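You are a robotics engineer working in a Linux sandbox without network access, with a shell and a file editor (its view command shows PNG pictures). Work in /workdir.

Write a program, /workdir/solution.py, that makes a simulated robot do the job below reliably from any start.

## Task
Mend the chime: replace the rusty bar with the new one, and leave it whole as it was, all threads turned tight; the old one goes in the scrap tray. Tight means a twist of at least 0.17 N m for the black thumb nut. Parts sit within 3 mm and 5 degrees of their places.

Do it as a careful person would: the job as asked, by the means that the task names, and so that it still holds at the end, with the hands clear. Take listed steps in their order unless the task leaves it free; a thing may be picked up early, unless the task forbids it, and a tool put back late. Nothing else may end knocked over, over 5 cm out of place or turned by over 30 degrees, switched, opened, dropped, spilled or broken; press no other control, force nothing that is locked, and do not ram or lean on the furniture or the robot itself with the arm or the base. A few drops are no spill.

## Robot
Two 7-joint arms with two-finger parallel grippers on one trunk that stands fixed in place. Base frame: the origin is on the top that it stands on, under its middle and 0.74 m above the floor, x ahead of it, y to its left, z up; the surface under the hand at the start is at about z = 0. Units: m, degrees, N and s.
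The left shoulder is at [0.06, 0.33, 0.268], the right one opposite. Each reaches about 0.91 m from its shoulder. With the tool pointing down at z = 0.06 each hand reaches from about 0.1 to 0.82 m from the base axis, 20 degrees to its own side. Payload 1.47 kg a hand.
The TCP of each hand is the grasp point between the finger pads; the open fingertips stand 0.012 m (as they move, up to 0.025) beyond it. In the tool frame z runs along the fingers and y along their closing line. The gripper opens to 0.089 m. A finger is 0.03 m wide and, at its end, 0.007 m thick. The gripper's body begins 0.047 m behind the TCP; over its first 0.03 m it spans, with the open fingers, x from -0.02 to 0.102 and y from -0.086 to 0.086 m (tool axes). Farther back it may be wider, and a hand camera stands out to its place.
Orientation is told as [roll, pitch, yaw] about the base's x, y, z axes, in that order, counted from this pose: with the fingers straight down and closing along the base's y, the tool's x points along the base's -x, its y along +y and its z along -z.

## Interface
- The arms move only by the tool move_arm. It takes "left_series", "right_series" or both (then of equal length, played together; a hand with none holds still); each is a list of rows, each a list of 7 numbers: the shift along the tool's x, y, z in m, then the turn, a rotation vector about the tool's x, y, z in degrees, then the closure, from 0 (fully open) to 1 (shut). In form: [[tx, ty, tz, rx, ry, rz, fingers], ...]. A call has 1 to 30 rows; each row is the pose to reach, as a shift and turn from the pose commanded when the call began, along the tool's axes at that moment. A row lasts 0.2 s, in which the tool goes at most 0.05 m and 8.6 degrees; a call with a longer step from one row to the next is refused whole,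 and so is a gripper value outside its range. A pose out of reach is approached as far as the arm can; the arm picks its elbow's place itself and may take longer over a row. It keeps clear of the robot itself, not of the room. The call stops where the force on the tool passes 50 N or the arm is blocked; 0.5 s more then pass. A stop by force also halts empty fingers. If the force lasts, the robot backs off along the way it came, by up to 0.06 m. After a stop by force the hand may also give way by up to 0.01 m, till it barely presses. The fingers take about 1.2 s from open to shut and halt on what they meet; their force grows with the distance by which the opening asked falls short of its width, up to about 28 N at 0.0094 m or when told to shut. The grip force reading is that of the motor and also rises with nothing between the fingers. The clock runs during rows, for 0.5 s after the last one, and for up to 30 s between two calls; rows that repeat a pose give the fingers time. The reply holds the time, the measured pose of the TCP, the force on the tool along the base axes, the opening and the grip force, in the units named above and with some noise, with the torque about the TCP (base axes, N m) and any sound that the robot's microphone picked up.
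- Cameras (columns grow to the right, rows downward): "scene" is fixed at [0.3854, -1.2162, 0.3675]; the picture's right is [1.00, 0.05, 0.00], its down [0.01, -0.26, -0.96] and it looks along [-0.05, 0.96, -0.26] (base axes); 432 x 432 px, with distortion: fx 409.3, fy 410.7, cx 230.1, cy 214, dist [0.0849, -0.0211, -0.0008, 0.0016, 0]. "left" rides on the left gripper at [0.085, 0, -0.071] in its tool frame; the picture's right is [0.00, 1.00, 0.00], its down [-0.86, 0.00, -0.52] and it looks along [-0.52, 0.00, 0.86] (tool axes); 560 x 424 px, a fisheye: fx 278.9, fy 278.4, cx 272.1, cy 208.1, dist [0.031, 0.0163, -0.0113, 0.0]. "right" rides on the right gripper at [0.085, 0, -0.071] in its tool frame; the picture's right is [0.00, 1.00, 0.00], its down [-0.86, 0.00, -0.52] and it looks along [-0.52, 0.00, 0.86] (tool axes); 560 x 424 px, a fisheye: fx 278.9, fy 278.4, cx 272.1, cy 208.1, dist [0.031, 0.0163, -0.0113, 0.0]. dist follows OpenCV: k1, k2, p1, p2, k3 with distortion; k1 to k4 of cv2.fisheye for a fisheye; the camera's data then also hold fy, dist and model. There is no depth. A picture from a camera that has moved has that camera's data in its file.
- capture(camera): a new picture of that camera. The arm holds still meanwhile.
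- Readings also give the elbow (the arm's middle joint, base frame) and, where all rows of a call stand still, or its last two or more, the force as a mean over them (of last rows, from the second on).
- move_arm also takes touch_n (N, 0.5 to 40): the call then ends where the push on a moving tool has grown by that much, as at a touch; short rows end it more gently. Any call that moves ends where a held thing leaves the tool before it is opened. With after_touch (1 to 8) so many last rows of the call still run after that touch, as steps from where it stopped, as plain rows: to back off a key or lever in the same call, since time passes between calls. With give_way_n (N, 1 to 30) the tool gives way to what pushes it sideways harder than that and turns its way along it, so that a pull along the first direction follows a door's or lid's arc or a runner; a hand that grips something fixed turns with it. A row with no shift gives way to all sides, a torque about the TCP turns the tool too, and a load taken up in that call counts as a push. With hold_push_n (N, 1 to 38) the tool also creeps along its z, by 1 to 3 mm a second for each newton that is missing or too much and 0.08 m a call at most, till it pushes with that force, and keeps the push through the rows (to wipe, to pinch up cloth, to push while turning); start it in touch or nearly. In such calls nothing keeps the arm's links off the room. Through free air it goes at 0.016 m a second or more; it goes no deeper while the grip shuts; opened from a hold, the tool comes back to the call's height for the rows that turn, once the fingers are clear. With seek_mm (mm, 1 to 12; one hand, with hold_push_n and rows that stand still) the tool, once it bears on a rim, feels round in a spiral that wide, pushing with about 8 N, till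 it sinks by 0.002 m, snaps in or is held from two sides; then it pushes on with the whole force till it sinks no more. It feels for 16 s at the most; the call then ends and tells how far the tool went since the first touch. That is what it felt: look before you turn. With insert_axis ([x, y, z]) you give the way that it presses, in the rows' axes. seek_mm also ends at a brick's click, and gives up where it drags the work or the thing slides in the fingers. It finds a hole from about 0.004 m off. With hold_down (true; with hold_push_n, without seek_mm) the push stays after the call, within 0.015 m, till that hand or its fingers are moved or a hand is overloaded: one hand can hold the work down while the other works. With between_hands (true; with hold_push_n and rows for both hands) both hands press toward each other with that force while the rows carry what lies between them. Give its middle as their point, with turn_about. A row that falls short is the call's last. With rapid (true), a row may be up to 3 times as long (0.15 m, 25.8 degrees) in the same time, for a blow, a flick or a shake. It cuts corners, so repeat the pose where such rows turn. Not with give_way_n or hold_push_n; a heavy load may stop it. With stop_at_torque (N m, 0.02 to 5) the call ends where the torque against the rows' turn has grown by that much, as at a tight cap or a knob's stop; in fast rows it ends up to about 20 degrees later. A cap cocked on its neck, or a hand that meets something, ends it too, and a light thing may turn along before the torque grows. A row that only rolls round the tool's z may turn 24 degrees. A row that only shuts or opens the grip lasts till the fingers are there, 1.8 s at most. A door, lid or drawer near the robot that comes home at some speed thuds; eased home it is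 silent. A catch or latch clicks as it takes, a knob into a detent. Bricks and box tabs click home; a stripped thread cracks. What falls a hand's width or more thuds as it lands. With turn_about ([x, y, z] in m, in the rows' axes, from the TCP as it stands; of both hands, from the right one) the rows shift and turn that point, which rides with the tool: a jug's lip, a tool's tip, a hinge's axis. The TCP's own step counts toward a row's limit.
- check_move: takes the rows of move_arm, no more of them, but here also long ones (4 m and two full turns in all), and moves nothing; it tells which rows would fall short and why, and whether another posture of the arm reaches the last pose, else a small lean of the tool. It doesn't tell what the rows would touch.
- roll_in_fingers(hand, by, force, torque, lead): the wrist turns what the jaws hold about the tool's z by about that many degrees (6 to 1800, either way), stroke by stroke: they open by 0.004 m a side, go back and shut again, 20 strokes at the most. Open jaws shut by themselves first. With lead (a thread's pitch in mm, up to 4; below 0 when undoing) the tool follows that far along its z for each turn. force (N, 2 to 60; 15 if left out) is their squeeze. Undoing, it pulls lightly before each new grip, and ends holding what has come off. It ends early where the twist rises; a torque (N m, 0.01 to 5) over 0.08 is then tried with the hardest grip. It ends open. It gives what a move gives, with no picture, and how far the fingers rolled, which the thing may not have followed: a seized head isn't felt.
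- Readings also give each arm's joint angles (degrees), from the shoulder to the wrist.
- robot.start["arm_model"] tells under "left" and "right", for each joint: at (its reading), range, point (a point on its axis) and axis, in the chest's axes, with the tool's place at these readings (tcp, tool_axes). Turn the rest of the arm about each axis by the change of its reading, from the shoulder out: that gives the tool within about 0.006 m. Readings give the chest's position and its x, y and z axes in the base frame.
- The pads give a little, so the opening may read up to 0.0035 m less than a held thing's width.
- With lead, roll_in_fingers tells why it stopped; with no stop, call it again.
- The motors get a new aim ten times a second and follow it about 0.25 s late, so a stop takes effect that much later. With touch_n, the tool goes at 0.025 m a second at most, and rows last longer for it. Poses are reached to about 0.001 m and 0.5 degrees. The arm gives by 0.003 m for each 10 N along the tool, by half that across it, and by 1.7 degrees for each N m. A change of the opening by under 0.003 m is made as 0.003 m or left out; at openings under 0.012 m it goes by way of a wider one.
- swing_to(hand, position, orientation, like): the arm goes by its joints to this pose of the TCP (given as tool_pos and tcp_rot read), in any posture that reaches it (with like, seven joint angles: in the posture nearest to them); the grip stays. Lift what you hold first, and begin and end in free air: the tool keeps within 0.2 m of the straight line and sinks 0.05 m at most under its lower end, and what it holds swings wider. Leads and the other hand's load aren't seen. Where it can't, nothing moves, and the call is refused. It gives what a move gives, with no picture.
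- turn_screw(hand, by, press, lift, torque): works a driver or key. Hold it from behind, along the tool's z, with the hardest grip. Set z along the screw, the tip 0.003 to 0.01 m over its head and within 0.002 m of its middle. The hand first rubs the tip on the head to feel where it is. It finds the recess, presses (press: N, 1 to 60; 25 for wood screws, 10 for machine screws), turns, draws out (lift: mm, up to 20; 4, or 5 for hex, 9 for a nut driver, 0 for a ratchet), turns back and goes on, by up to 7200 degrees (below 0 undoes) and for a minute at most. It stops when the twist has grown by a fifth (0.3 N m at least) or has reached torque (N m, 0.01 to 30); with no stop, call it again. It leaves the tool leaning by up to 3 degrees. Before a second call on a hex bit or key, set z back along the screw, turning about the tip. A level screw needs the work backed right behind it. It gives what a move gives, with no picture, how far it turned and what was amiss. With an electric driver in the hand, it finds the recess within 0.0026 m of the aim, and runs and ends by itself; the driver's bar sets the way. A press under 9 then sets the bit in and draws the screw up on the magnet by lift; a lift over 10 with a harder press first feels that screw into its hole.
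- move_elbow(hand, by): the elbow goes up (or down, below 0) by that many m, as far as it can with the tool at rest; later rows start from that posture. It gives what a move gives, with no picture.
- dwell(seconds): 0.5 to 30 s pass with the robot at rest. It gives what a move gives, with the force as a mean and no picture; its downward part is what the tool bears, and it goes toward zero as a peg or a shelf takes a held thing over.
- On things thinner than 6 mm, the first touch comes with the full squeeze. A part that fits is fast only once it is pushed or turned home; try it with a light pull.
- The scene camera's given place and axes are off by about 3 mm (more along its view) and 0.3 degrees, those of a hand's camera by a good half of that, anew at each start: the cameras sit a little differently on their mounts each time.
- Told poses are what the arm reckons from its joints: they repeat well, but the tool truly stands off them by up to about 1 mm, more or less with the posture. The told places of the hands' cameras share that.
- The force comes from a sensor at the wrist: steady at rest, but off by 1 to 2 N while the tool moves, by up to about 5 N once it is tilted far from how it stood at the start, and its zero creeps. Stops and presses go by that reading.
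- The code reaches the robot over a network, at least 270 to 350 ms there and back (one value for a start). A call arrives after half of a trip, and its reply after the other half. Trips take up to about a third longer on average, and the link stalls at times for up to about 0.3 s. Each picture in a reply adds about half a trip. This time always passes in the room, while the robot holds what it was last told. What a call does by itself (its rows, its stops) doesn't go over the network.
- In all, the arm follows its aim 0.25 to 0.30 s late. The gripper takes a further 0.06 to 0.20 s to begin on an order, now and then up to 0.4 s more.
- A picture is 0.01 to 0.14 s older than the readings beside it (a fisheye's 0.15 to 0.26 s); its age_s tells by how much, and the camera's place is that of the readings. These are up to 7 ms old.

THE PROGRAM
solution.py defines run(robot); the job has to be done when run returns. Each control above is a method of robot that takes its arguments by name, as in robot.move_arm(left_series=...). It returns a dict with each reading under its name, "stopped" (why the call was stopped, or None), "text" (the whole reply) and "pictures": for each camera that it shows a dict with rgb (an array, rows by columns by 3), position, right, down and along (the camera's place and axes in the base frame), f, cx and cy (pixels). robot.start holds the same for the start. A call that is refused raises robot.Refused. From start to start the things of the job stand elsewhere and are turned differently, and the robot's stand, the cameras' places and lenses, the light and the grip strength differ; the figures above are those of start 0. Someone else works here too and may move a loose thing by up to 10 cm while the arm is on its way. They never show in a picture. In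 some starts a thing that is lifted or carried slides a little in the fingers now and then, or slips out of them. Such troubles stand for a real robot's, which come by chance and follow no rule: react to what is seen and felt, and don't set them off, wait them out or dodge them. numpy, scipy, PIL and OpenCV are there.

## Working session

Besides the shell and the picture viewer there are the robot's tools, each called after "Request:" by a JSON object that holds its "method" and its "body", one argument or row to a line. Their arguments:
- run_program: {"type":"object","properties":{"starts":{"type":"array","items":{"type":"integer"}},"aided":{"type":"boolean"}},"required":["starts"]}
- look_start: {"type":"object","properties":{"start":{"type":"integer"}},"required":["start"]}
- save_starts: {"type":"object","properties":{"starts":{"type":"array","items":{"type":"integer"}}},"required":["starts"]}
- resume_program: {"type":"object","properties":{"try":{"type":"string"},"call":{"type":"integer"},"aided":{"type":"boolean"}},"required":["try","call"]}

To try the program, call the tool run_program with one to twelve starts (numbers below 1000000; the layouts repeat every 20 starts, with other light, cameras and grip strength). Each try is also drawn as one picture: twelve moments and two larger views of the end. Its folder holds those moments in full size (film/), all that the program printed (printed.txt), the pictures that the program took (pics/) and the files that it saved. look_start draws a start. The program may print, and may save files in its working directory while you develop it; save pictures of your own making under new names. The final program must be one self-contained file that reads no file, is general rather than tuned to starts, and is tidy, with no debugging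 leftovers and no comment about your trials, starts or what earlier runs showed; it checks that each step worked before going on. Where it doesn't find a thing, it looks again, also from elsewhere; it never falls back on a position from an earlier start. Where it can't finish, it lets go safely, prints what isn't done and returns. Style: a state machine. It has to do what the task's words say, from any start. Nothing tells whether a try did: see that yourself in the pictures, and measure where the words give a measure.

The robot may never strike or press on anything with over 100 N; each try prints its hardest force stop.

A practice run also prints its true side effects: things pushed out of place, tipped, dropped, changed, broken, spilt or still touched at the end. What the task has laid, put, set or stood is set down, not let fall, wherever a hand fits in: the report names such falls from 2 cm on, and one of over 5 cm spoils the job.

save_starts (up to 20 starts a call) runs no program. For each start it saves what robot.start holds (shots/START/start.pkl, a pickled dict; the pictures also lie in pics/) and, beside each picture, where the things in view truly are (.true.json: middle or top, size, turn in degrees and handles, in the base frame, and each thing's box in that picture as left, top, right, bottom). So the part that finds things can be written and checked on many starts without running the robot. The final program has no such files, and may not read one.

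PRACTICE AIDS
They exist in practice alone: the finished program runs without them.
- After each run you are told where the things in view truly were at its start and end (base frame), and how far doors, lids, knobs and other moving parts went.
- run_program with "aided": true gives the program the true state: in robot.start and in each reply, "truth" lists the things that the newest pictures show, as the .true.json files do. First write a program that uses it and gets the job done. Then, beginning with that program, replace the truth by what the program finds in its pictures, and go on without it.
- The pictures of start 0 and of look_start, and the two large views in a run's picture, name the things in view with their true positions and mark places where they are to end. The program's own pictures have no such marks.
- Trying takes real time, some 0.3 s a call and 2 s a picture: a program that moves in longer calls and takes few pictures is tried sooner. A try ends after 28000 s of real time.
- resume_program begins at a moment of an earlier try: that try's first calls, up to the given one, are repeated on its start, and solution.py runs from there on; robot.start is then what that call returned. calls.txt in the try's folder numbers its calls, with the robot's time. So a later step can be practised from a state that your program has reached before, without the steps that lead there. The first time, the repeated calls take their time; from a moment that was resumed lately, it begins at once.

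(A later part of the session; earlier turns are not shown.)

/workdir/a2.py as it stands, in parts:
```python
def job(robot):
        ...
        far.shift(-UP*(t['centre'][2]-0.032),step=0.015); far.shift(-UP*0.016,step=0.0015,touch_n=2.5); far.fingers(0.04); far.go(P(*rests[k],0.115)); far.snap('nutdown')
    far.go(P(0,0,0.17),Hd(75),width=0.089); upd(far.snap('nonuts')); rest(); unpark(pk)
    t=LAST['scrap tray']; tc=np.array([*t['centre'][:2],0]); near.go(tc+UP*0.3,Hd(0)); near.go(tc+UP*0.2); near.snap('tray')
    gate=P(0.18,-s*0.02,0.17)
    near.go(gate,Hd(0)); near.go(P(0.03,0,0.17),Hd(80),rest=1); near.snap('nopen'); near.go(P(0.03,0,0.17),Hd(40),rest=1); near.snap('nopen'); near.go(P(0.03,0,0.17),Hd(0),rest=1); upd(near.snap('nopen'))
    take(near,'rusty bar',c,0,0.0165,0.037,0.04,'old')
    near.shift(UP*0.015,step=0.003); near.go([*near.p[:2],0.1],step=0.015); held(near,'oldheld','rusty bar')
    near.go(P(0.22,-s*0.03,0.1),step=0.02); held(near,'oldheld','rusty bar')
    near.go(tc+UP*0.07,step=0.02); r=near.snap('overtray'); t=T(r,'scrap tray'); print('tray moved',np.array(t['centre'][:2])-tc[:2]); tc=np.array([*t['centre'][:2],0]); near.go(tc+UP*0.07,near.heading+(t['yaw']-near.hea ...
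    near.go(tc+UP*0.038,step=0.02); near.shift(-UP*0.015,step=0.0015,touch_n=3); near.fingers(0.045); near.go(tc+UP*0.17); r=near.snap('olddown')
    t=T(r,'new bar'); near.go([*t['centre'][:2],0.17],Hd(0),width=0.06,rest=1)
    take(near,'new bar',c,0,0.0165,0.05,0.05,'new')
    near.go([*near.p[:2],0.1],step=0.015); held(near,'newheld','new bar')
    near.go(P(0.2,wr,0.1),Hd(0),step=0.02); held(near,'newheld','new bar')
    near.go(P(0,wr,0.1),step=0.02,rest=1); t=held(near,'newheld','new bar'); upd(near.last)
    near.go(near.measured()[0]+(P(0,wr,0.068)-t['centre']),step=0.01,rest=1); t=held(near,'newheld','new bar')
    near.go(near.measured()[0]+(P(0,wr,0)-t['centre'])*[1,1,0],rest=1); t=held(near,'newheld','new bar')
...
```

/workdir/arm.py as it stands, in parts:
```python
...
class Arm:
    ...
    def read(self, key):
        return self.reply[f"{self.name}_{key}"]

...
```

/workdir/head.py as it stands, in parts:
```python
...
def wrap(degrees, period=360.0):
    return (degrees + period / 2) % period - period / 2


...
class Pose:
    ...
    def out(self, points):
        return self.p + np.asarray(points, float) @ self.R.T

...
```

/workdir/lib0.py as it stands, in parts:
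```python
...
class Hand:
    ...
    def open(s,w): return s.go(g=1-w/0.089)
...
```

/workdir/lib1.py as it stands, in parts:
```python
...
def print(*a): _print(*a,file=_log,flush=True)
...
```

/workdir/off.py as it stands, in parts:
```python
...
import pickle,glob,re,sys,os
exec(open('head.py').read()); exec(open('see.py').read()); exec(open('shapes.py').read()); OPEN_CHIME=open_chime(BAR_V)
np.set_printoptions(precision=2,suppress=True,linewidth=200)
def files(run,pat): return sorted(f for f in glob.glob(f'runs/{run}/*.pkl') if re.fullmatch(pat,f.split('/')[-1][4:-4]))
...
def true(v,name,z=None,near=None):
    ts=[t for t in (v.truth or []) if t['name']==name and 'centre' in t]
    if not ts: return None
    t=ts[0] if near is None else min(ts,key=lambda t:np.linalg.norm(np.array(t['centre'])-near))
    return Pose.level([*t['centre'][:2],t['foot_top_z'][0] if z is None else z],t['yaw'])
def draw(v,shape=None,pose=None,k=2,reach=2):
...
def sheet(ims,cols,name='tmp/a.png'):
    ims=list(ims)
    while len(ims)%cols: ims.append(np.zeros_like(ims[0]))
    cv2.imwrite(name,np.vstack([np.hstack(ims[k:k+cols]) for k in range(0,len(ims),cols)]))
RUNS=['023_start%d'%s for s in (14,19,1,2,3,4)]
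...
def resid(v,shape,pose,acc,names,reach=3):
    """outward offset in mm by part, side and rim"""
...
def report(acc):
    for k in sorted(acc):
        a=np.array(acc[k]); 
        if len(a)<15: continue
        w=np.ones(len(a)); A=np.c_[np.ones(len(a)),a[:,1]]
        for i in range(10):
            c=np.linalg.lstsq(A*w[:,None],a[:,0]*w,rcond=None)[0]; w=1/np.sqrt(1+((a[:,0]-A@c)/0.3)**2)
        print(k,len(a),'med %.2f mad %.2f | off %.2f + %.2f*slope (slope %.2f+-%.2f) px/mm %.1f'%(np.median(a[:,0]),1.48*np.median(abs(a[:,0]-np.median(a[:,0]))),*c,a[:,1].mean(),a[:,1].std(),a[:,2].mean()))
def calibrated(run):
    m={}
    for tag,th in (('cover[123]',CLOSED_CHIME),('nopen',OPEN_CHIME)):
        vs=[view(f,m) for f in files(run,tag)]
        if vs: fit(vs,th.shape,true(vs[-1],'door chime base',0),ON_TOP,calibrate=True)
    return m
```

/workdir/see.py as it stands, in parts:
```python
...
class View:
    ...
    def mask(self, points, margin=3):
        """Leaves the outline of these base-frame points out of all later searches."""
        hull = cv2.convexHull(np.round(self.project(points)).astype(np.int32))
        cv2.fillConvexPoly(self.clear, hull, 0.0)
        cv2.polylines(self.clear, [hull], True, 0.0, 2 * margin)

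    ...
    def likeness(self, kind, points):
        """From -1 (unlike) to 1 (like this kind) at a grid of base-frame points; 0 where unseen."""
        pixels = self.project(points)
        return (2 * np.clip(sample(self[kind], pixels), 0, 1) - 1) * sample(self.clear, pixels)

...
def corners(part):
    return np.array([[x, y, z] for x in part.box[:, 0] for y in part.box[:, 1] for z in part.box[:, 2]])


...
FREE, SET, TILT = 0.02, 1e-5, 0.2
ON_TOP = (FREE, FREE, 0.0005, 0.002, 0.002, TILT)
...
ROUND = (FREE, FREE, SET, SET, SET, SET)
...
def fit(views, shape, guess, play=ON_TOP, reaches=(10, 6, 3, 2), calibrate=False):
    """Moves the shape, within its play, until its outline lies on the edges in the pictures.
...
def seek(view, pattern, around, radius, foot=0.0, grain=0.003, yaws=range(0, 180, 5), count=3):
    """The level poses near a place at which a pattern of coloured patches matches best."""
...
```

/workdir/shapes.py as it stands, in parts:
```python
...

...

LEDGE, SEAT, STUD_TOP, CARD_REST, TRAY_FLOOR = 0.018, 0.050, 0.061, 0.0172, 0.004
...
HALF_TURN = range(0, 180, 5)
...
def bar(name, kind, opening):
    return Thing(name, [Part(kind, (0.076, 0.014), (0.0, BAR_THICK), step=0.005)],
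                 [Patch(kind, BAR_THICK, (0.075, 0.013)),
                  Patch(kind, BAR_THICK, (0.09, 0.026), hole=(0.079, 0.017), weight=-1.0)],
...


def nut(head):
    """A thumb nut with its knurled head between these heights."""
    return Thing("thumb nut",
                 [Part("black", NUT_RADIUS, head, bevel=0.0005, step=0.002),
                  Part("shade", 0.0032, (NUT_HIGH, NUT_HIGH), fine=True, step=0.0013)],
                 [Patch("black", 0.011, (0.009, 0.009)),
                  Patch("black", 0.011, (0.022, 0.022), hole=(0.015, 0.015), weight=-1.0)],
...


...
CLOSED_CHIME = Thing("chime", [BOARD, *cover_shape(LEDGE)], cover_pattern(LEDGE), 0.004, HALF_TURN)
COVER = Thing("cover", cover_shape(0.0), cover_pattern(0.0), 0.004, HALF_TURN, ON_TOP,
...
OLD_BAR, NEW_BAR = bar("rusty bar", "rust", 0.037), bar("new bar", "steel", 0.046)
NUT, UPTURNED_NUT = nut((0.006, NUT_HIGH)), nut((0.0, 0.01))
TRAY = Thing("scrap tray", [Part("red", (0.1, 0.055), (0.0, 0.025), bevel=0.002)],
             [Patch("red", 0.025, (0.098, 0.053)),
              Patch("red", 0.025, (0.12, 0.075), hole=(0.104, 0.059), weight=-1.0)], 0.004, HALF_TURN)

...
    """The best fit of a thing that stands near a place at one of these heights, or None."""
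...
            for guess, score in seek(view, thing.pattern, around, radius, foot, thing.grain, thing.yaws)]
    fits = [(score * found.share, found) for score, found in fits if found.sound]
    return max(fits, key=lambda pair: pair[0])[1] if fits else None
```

View /workdir/tmp/a.png

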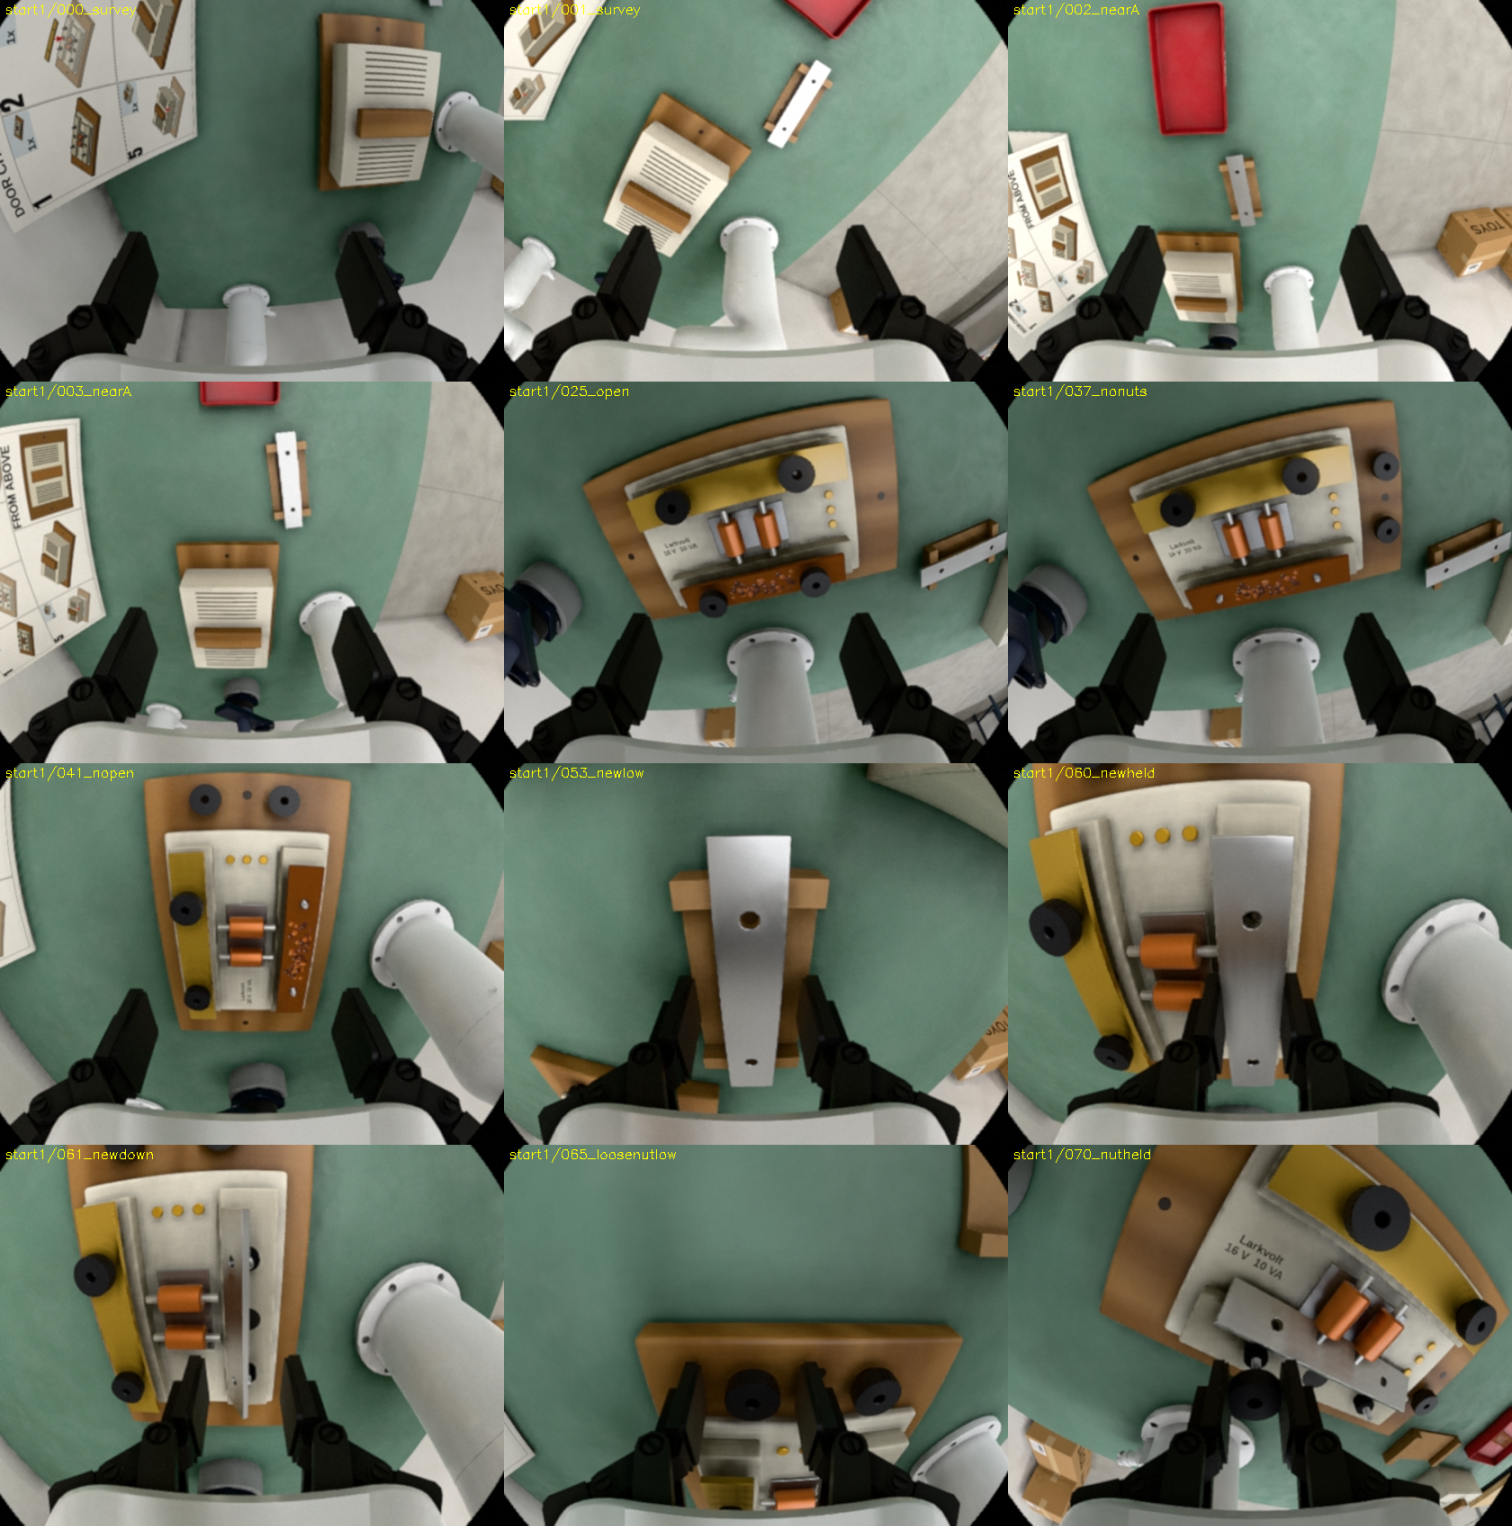

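```bash
cd /workdir && python - <<'EOF'
import re
s=open('shapes.py').read()
s=s.replace('''Thing = namedtuple("Thing", "name shape pattern grain yaws grip", defaults=(None,))
Grip = namedtuple("Grip", "height width opening across")  # TCP over the foot; hand's x to the length
''','''Thing = namedtuple("Thing", "name shape pattern grain yaws play grip", defaults=(ON_TOP, None))
# height: of the TCP over the foot; across: the hand's heading against the length;
# clear: how high the foot is carried over the chime; play: how it may shift in the fingers
Grip = namedtuple("Grip", "height width opening across clear play")
''')
s=s.replace('''0.002, range(0, 180, 4), Grip(0.0185, 0.028, opening, 0))''','''0.002, range(0, 180, 4), ON_TOP,
                 Grip(0.0185, 0.028, opening, 0, 0.078, (0.003, 0.001, 0.003, 0.01, 0.05, 0.01)))''')
s=s.replace('''0.0015, [0], Grip(0.0265, 0.025, 0.042, None))''','''0.0015, [0], ROUND, Grip(0.0265, 0.025, 0.042, 0, 0.074, (0.0002, 0.001, 0.003, SET, SET, SET)))''')
s=s.replace('''0.004, HALF_TURN, Grip(0.0855, 0.04, 0.07, 90))''','''0.004, HALF_TURN, ON_TOP,
              Grip(0.0855, 0.04, 0.07, 90, 0.087, (0.003, 0.003, 0.006, 0.05, 0.05, 0.05)))''')
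i=s.index('def recognise')
s=s[:i]+'''def recognise(views, thing, around, radius, feet=(0.0,), play=None):
    """The best fit of a thing that stands near a place at one of these heights, or None."""
    fits = [(score, fit(views, thing.shape, guess, play or thing.play))
            for view in views for foot in feet
            for guess, score in seek(view, thing.pattern, around, radius, foot, thing.grain, thing.yaws)]
    fits = [(score * found.share, found) for score, found in fits if found.sound]
    return max(fits, key=lambda pair: pair[0])[1] if fits else None
'''
open('shapes.py','w').write(s)
EOF
cat > t17.py <<'EOF'
from off import *
import time
def free_spot(views, chime, shoulder):
    cell=np.array([0.007,0.005])
    u,v=np.meshgrid(np.arange(0,0.9,cell[0]),np.arange(-0.5,0.5,cell[1]))
    grid=chime.out(np.dstack([u,v,0*u]))
    bare=np.max([view.likeness("green",grid) for view in views],axis=0)>0.5
    bare=cv2.medianBlur(bare.astype(np.uint8),3)
    room=cv2.distanceTransform(bare,cv2.DIST_C,3)*cell[1]
    reach=np.linalg.norm(grid-shoulder,axis=2)
    merit=np.minimum(room,0.115)-0.1*np.hypot(u,v)-(reach<0.35)-(reach>0.68)
    k=np.unravel_index(merit.argmax(),merit.shape)
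    return u[k],v[k],room[k],reach[k],bare
ims=[]
for run in RUNS:
    m=calibrated(run); vs=[view(f,m) for f in files(run,'nearA')]
    c=true(vs[1],'door chime base',0); sh=np.array([.06,.33 if vs[0].arm=='left' else -.33,0])
    *r,bare=free_spot(vs,c,sh); print(run,np.array(r)*1000)
    im=cv2.cvtColor(bare*255,cv2.COLOR_GRAY2BGR); x,y=int(r[0]/.007),int((r[1]+.5)/.005); cv2.rectangle(im,(x-15,y-15),(x+15,y+15),(0,0,255)); ims.append(cv2.resize(im[::-1],None,fx=2.8,fy=2))
    for th,nm,ft in ((TRAY,'scrap tray',0),(NEW_BAR,'new bar',CARD_REST)):
        t0=time.time(); f=recognise(vs,th,c.out([.35,0,0]),0.35,(ft,)); t=true(vs[0],nm) or true(vs[1],nm)
        print('   ',nm,f and ((f.pose.p-t.p)*1000,round(wrap(f.pose.yaw-t.yaw,180),1),round(f.share,2)),round(time.time()-t0,1))
sheet(ims,3)
EOF
python t17.py
```

```text
023_start14 [ 378.   -195.    115.    352.89]
    scrap tray (array([-0.82, -0.22, -0.52]), -0.2, np.float64(0.77)) 0.2
    new bar (array([ 0.05, -0.32,  0.14]), -0.5, np.float64(0.97)) 0.5
023_start19 [   0.  -205.   115.   426.3]
    scrap tray (array([ 0.1 , -0.17, -0.24]), -0.0, np.float64(0.59)) 0.2
    new bar (array([ 0.95, -0.46,  0.18]), 0.5, np.float64(1.0)) 0.4
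023_start1 [287.   145.   100.   472.53]
    scrap tray (array([ 1.82,  2.21, -0.46]), 0.2, np.float64(0.76)) 0.2
    new bar (array([ 1.96, -0.58,  0.03]), 0.6, np.float64(0.98)) 0.5
023_start2 [ 329.   -215.    115.    353.07]
    scrap tray (array([-1.01,  2.04, -0.45]), 0.0, np.float64(0.79)) 0.2
    new bar (array([-0.47, -0.01,  0.59]), 0.3, np.float64(0.91)) 0.5
023_start3 [ 329.   -195.    115.    353.39]
    scrap tray (array([ 0.78,  0.3 , -0.11]), -0.1, np.float64(0.77)) 0.2
    new bar (array([ 0.74, -0.8 ,  0.35]), -0.2, np.float64(1.0)) 0.5
023_start4 [ 329.   -195.    115.    353.39]
    scrap tray (array([ 1.35,  1.46, -0.13]), 0.0, np.float64(0.79)) 0.2
    new bar (array([1.05, 0.66, 0.35]), 0.0, np.float64(0.95)) 0.5
```

View /workdir/tmp/a.png

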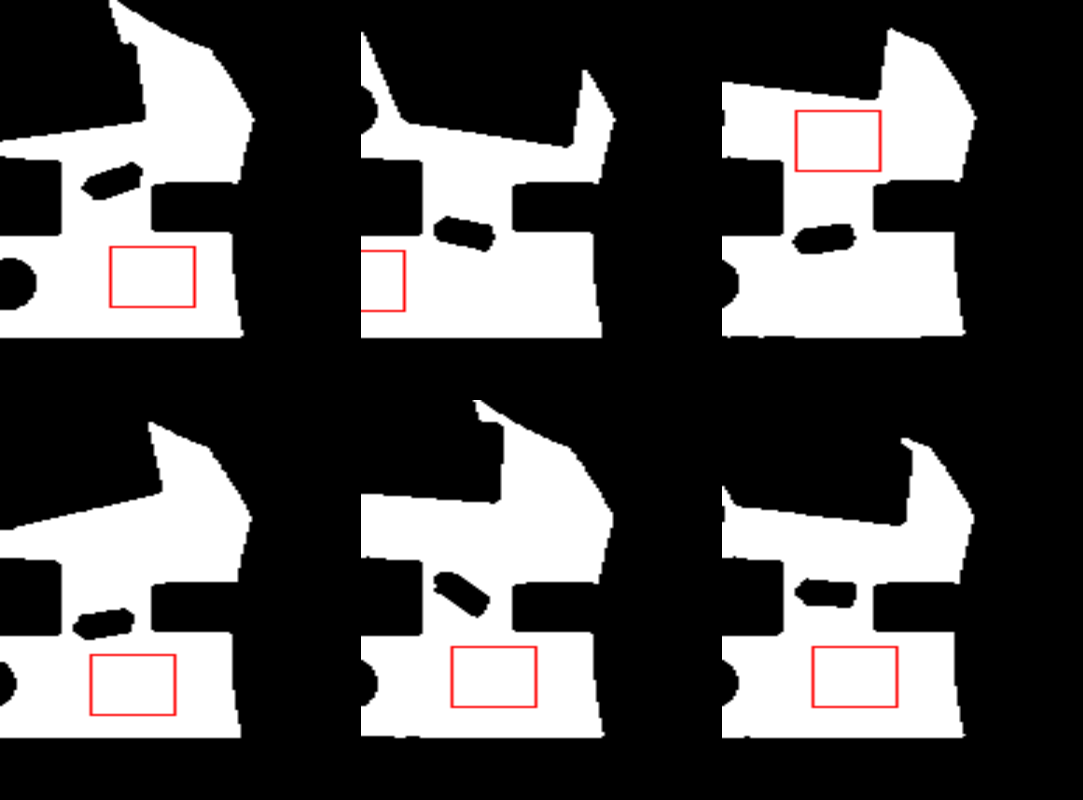

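```bash
cd /workdir && cat > t18.py <<'EOF'
from off import *
acc=defaultdict(list); ims=[]
for run in RUNS:
    m=calibrated(run); out=[]
    for f in files(run,'nearA|tray|overtray|olddown'):
        v=view(f,m); t=true(v,'scrap tray')
        if t is None: continue
        if 'overtray' in f:
            b=true(v,'rusty bar'); v.mask(b.out(corners(OLD_BAR.shape[0])))
        r=fit([v],TRAY.shape,t); out.append('%s %.2f d%.1f %s'%(f.split('/')[-1][4:-4],r.share,r.doubt*1000,np.round((r.pose.p-t.p)*1000,1)))
        resid(v,TRAY.shape,t,acc,['tray'],6)
        if run in RUNS[1:3] and len(ims)<6 and 'olddown' not in f and r.doubt<.002: ims.append(draw(v,TRAY.shape,r.pose,k=1))
    print(run,' | '.join(out))
report(acc); sheet(ims,3)
EOF
python t18.py
```

```text
023_start14 nearA 0.91 d0.3 [-1.1  0.2 -0.5] | nearA 0.84 d1.1 [ 2.3 -1.4 -0. ] | tray 0.90 d0.2 [ 0.4 -1.8  0.4] | overtray 1.00 d0.1 [-0.3 -1.6  0.4] | olddown 0.92 d0.2 [ 0.2 -1.4  0.6]
023_start19 nearA 0.78 d0.3 [-1.1 -1.8 -0.3] | nearA 0.86 d1.2 [ 1.   1.9 -0. ] | tray 0.84 d0.2 [0.7 0.3 0. ] | overtray 0.99 d0.1 [ 0.7 -0.1  1. ] | olddown 0.88 d0.2 [0.1 0.2 0.2]
023_start1 nearA 0.89 d0.3 [ 1.4  2.6 -0.5] | nearA 0.86 d1.2 [3.1 0.8 0. ] | tray 0.93 d0.2 [2.2 0.2 0.3] | overtray 1.00 d0.1 [ 1.4 -1.2  1.1] | olddown 0.89 d0.2 [ 1.5 -0.7  0.4]
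023_start2 nearA 0.95 d0.3 [-1.   2.1 -0.5] | nearA 0.86 d1.1 [ 1.9 -1.1 -0. ] | tray 0.99 d0.2 [-0.2  0.1  0.7] | overtray 1.00 d0.1 [-0.3 -0.1  1. ] | olddown 0.98 d0.2 [-0.2 -0.4  0.6]
023_start3 nearA 0.91 d0.4 [ 0.7  0.5 -0.3] | nearA 0.83 d1.2 [ 3.1  0.3 -0. ] | tray 0.95 d0.2 [ 0.8 -1.1  0.8] | overtray 1.00 d0.1 [ 0.1 -1.8  0.7] | olddown 0.97 d0.2 [-0.7 -1.5  0.4]
023_start4 nearA 0.93 d0.3 [ 1.3  1.6 -0.3] | nearA 0.86 d1.1 [ 5.2  0.6 -0. ] | tray 0.99 d0.2 [1.  0.2 0.5] | overtray 1.00 d0.1 [0.9 0.4 0.4] | olddown 0.90 d0.2 [-0.   0.3  0.2]
('tray', 'u', 'away') 1010 med -0.15 mad 1.51 | off 0.70 + -2.51*slope (slope 0.35+-0.32) px/mm 1.1
('tray', 'u', 'face') 150 med -2.15 mad 0.78 | off 6.71 + -85.14*slope (slope 0.10+-0.00) px/mm 0.7
('tray', 'v', 'away') 1858 med 0.20 mad 1.13 | off -0.34 + 1.92*slope (slope 0.31+-0.11) px/mm 1.2
('tray', 'v', 'face') 288 med -1.37 mad 1.81 | off -52.75 + 502.15*slope (slope 0.10+-0.00) px/mm 0.7
```

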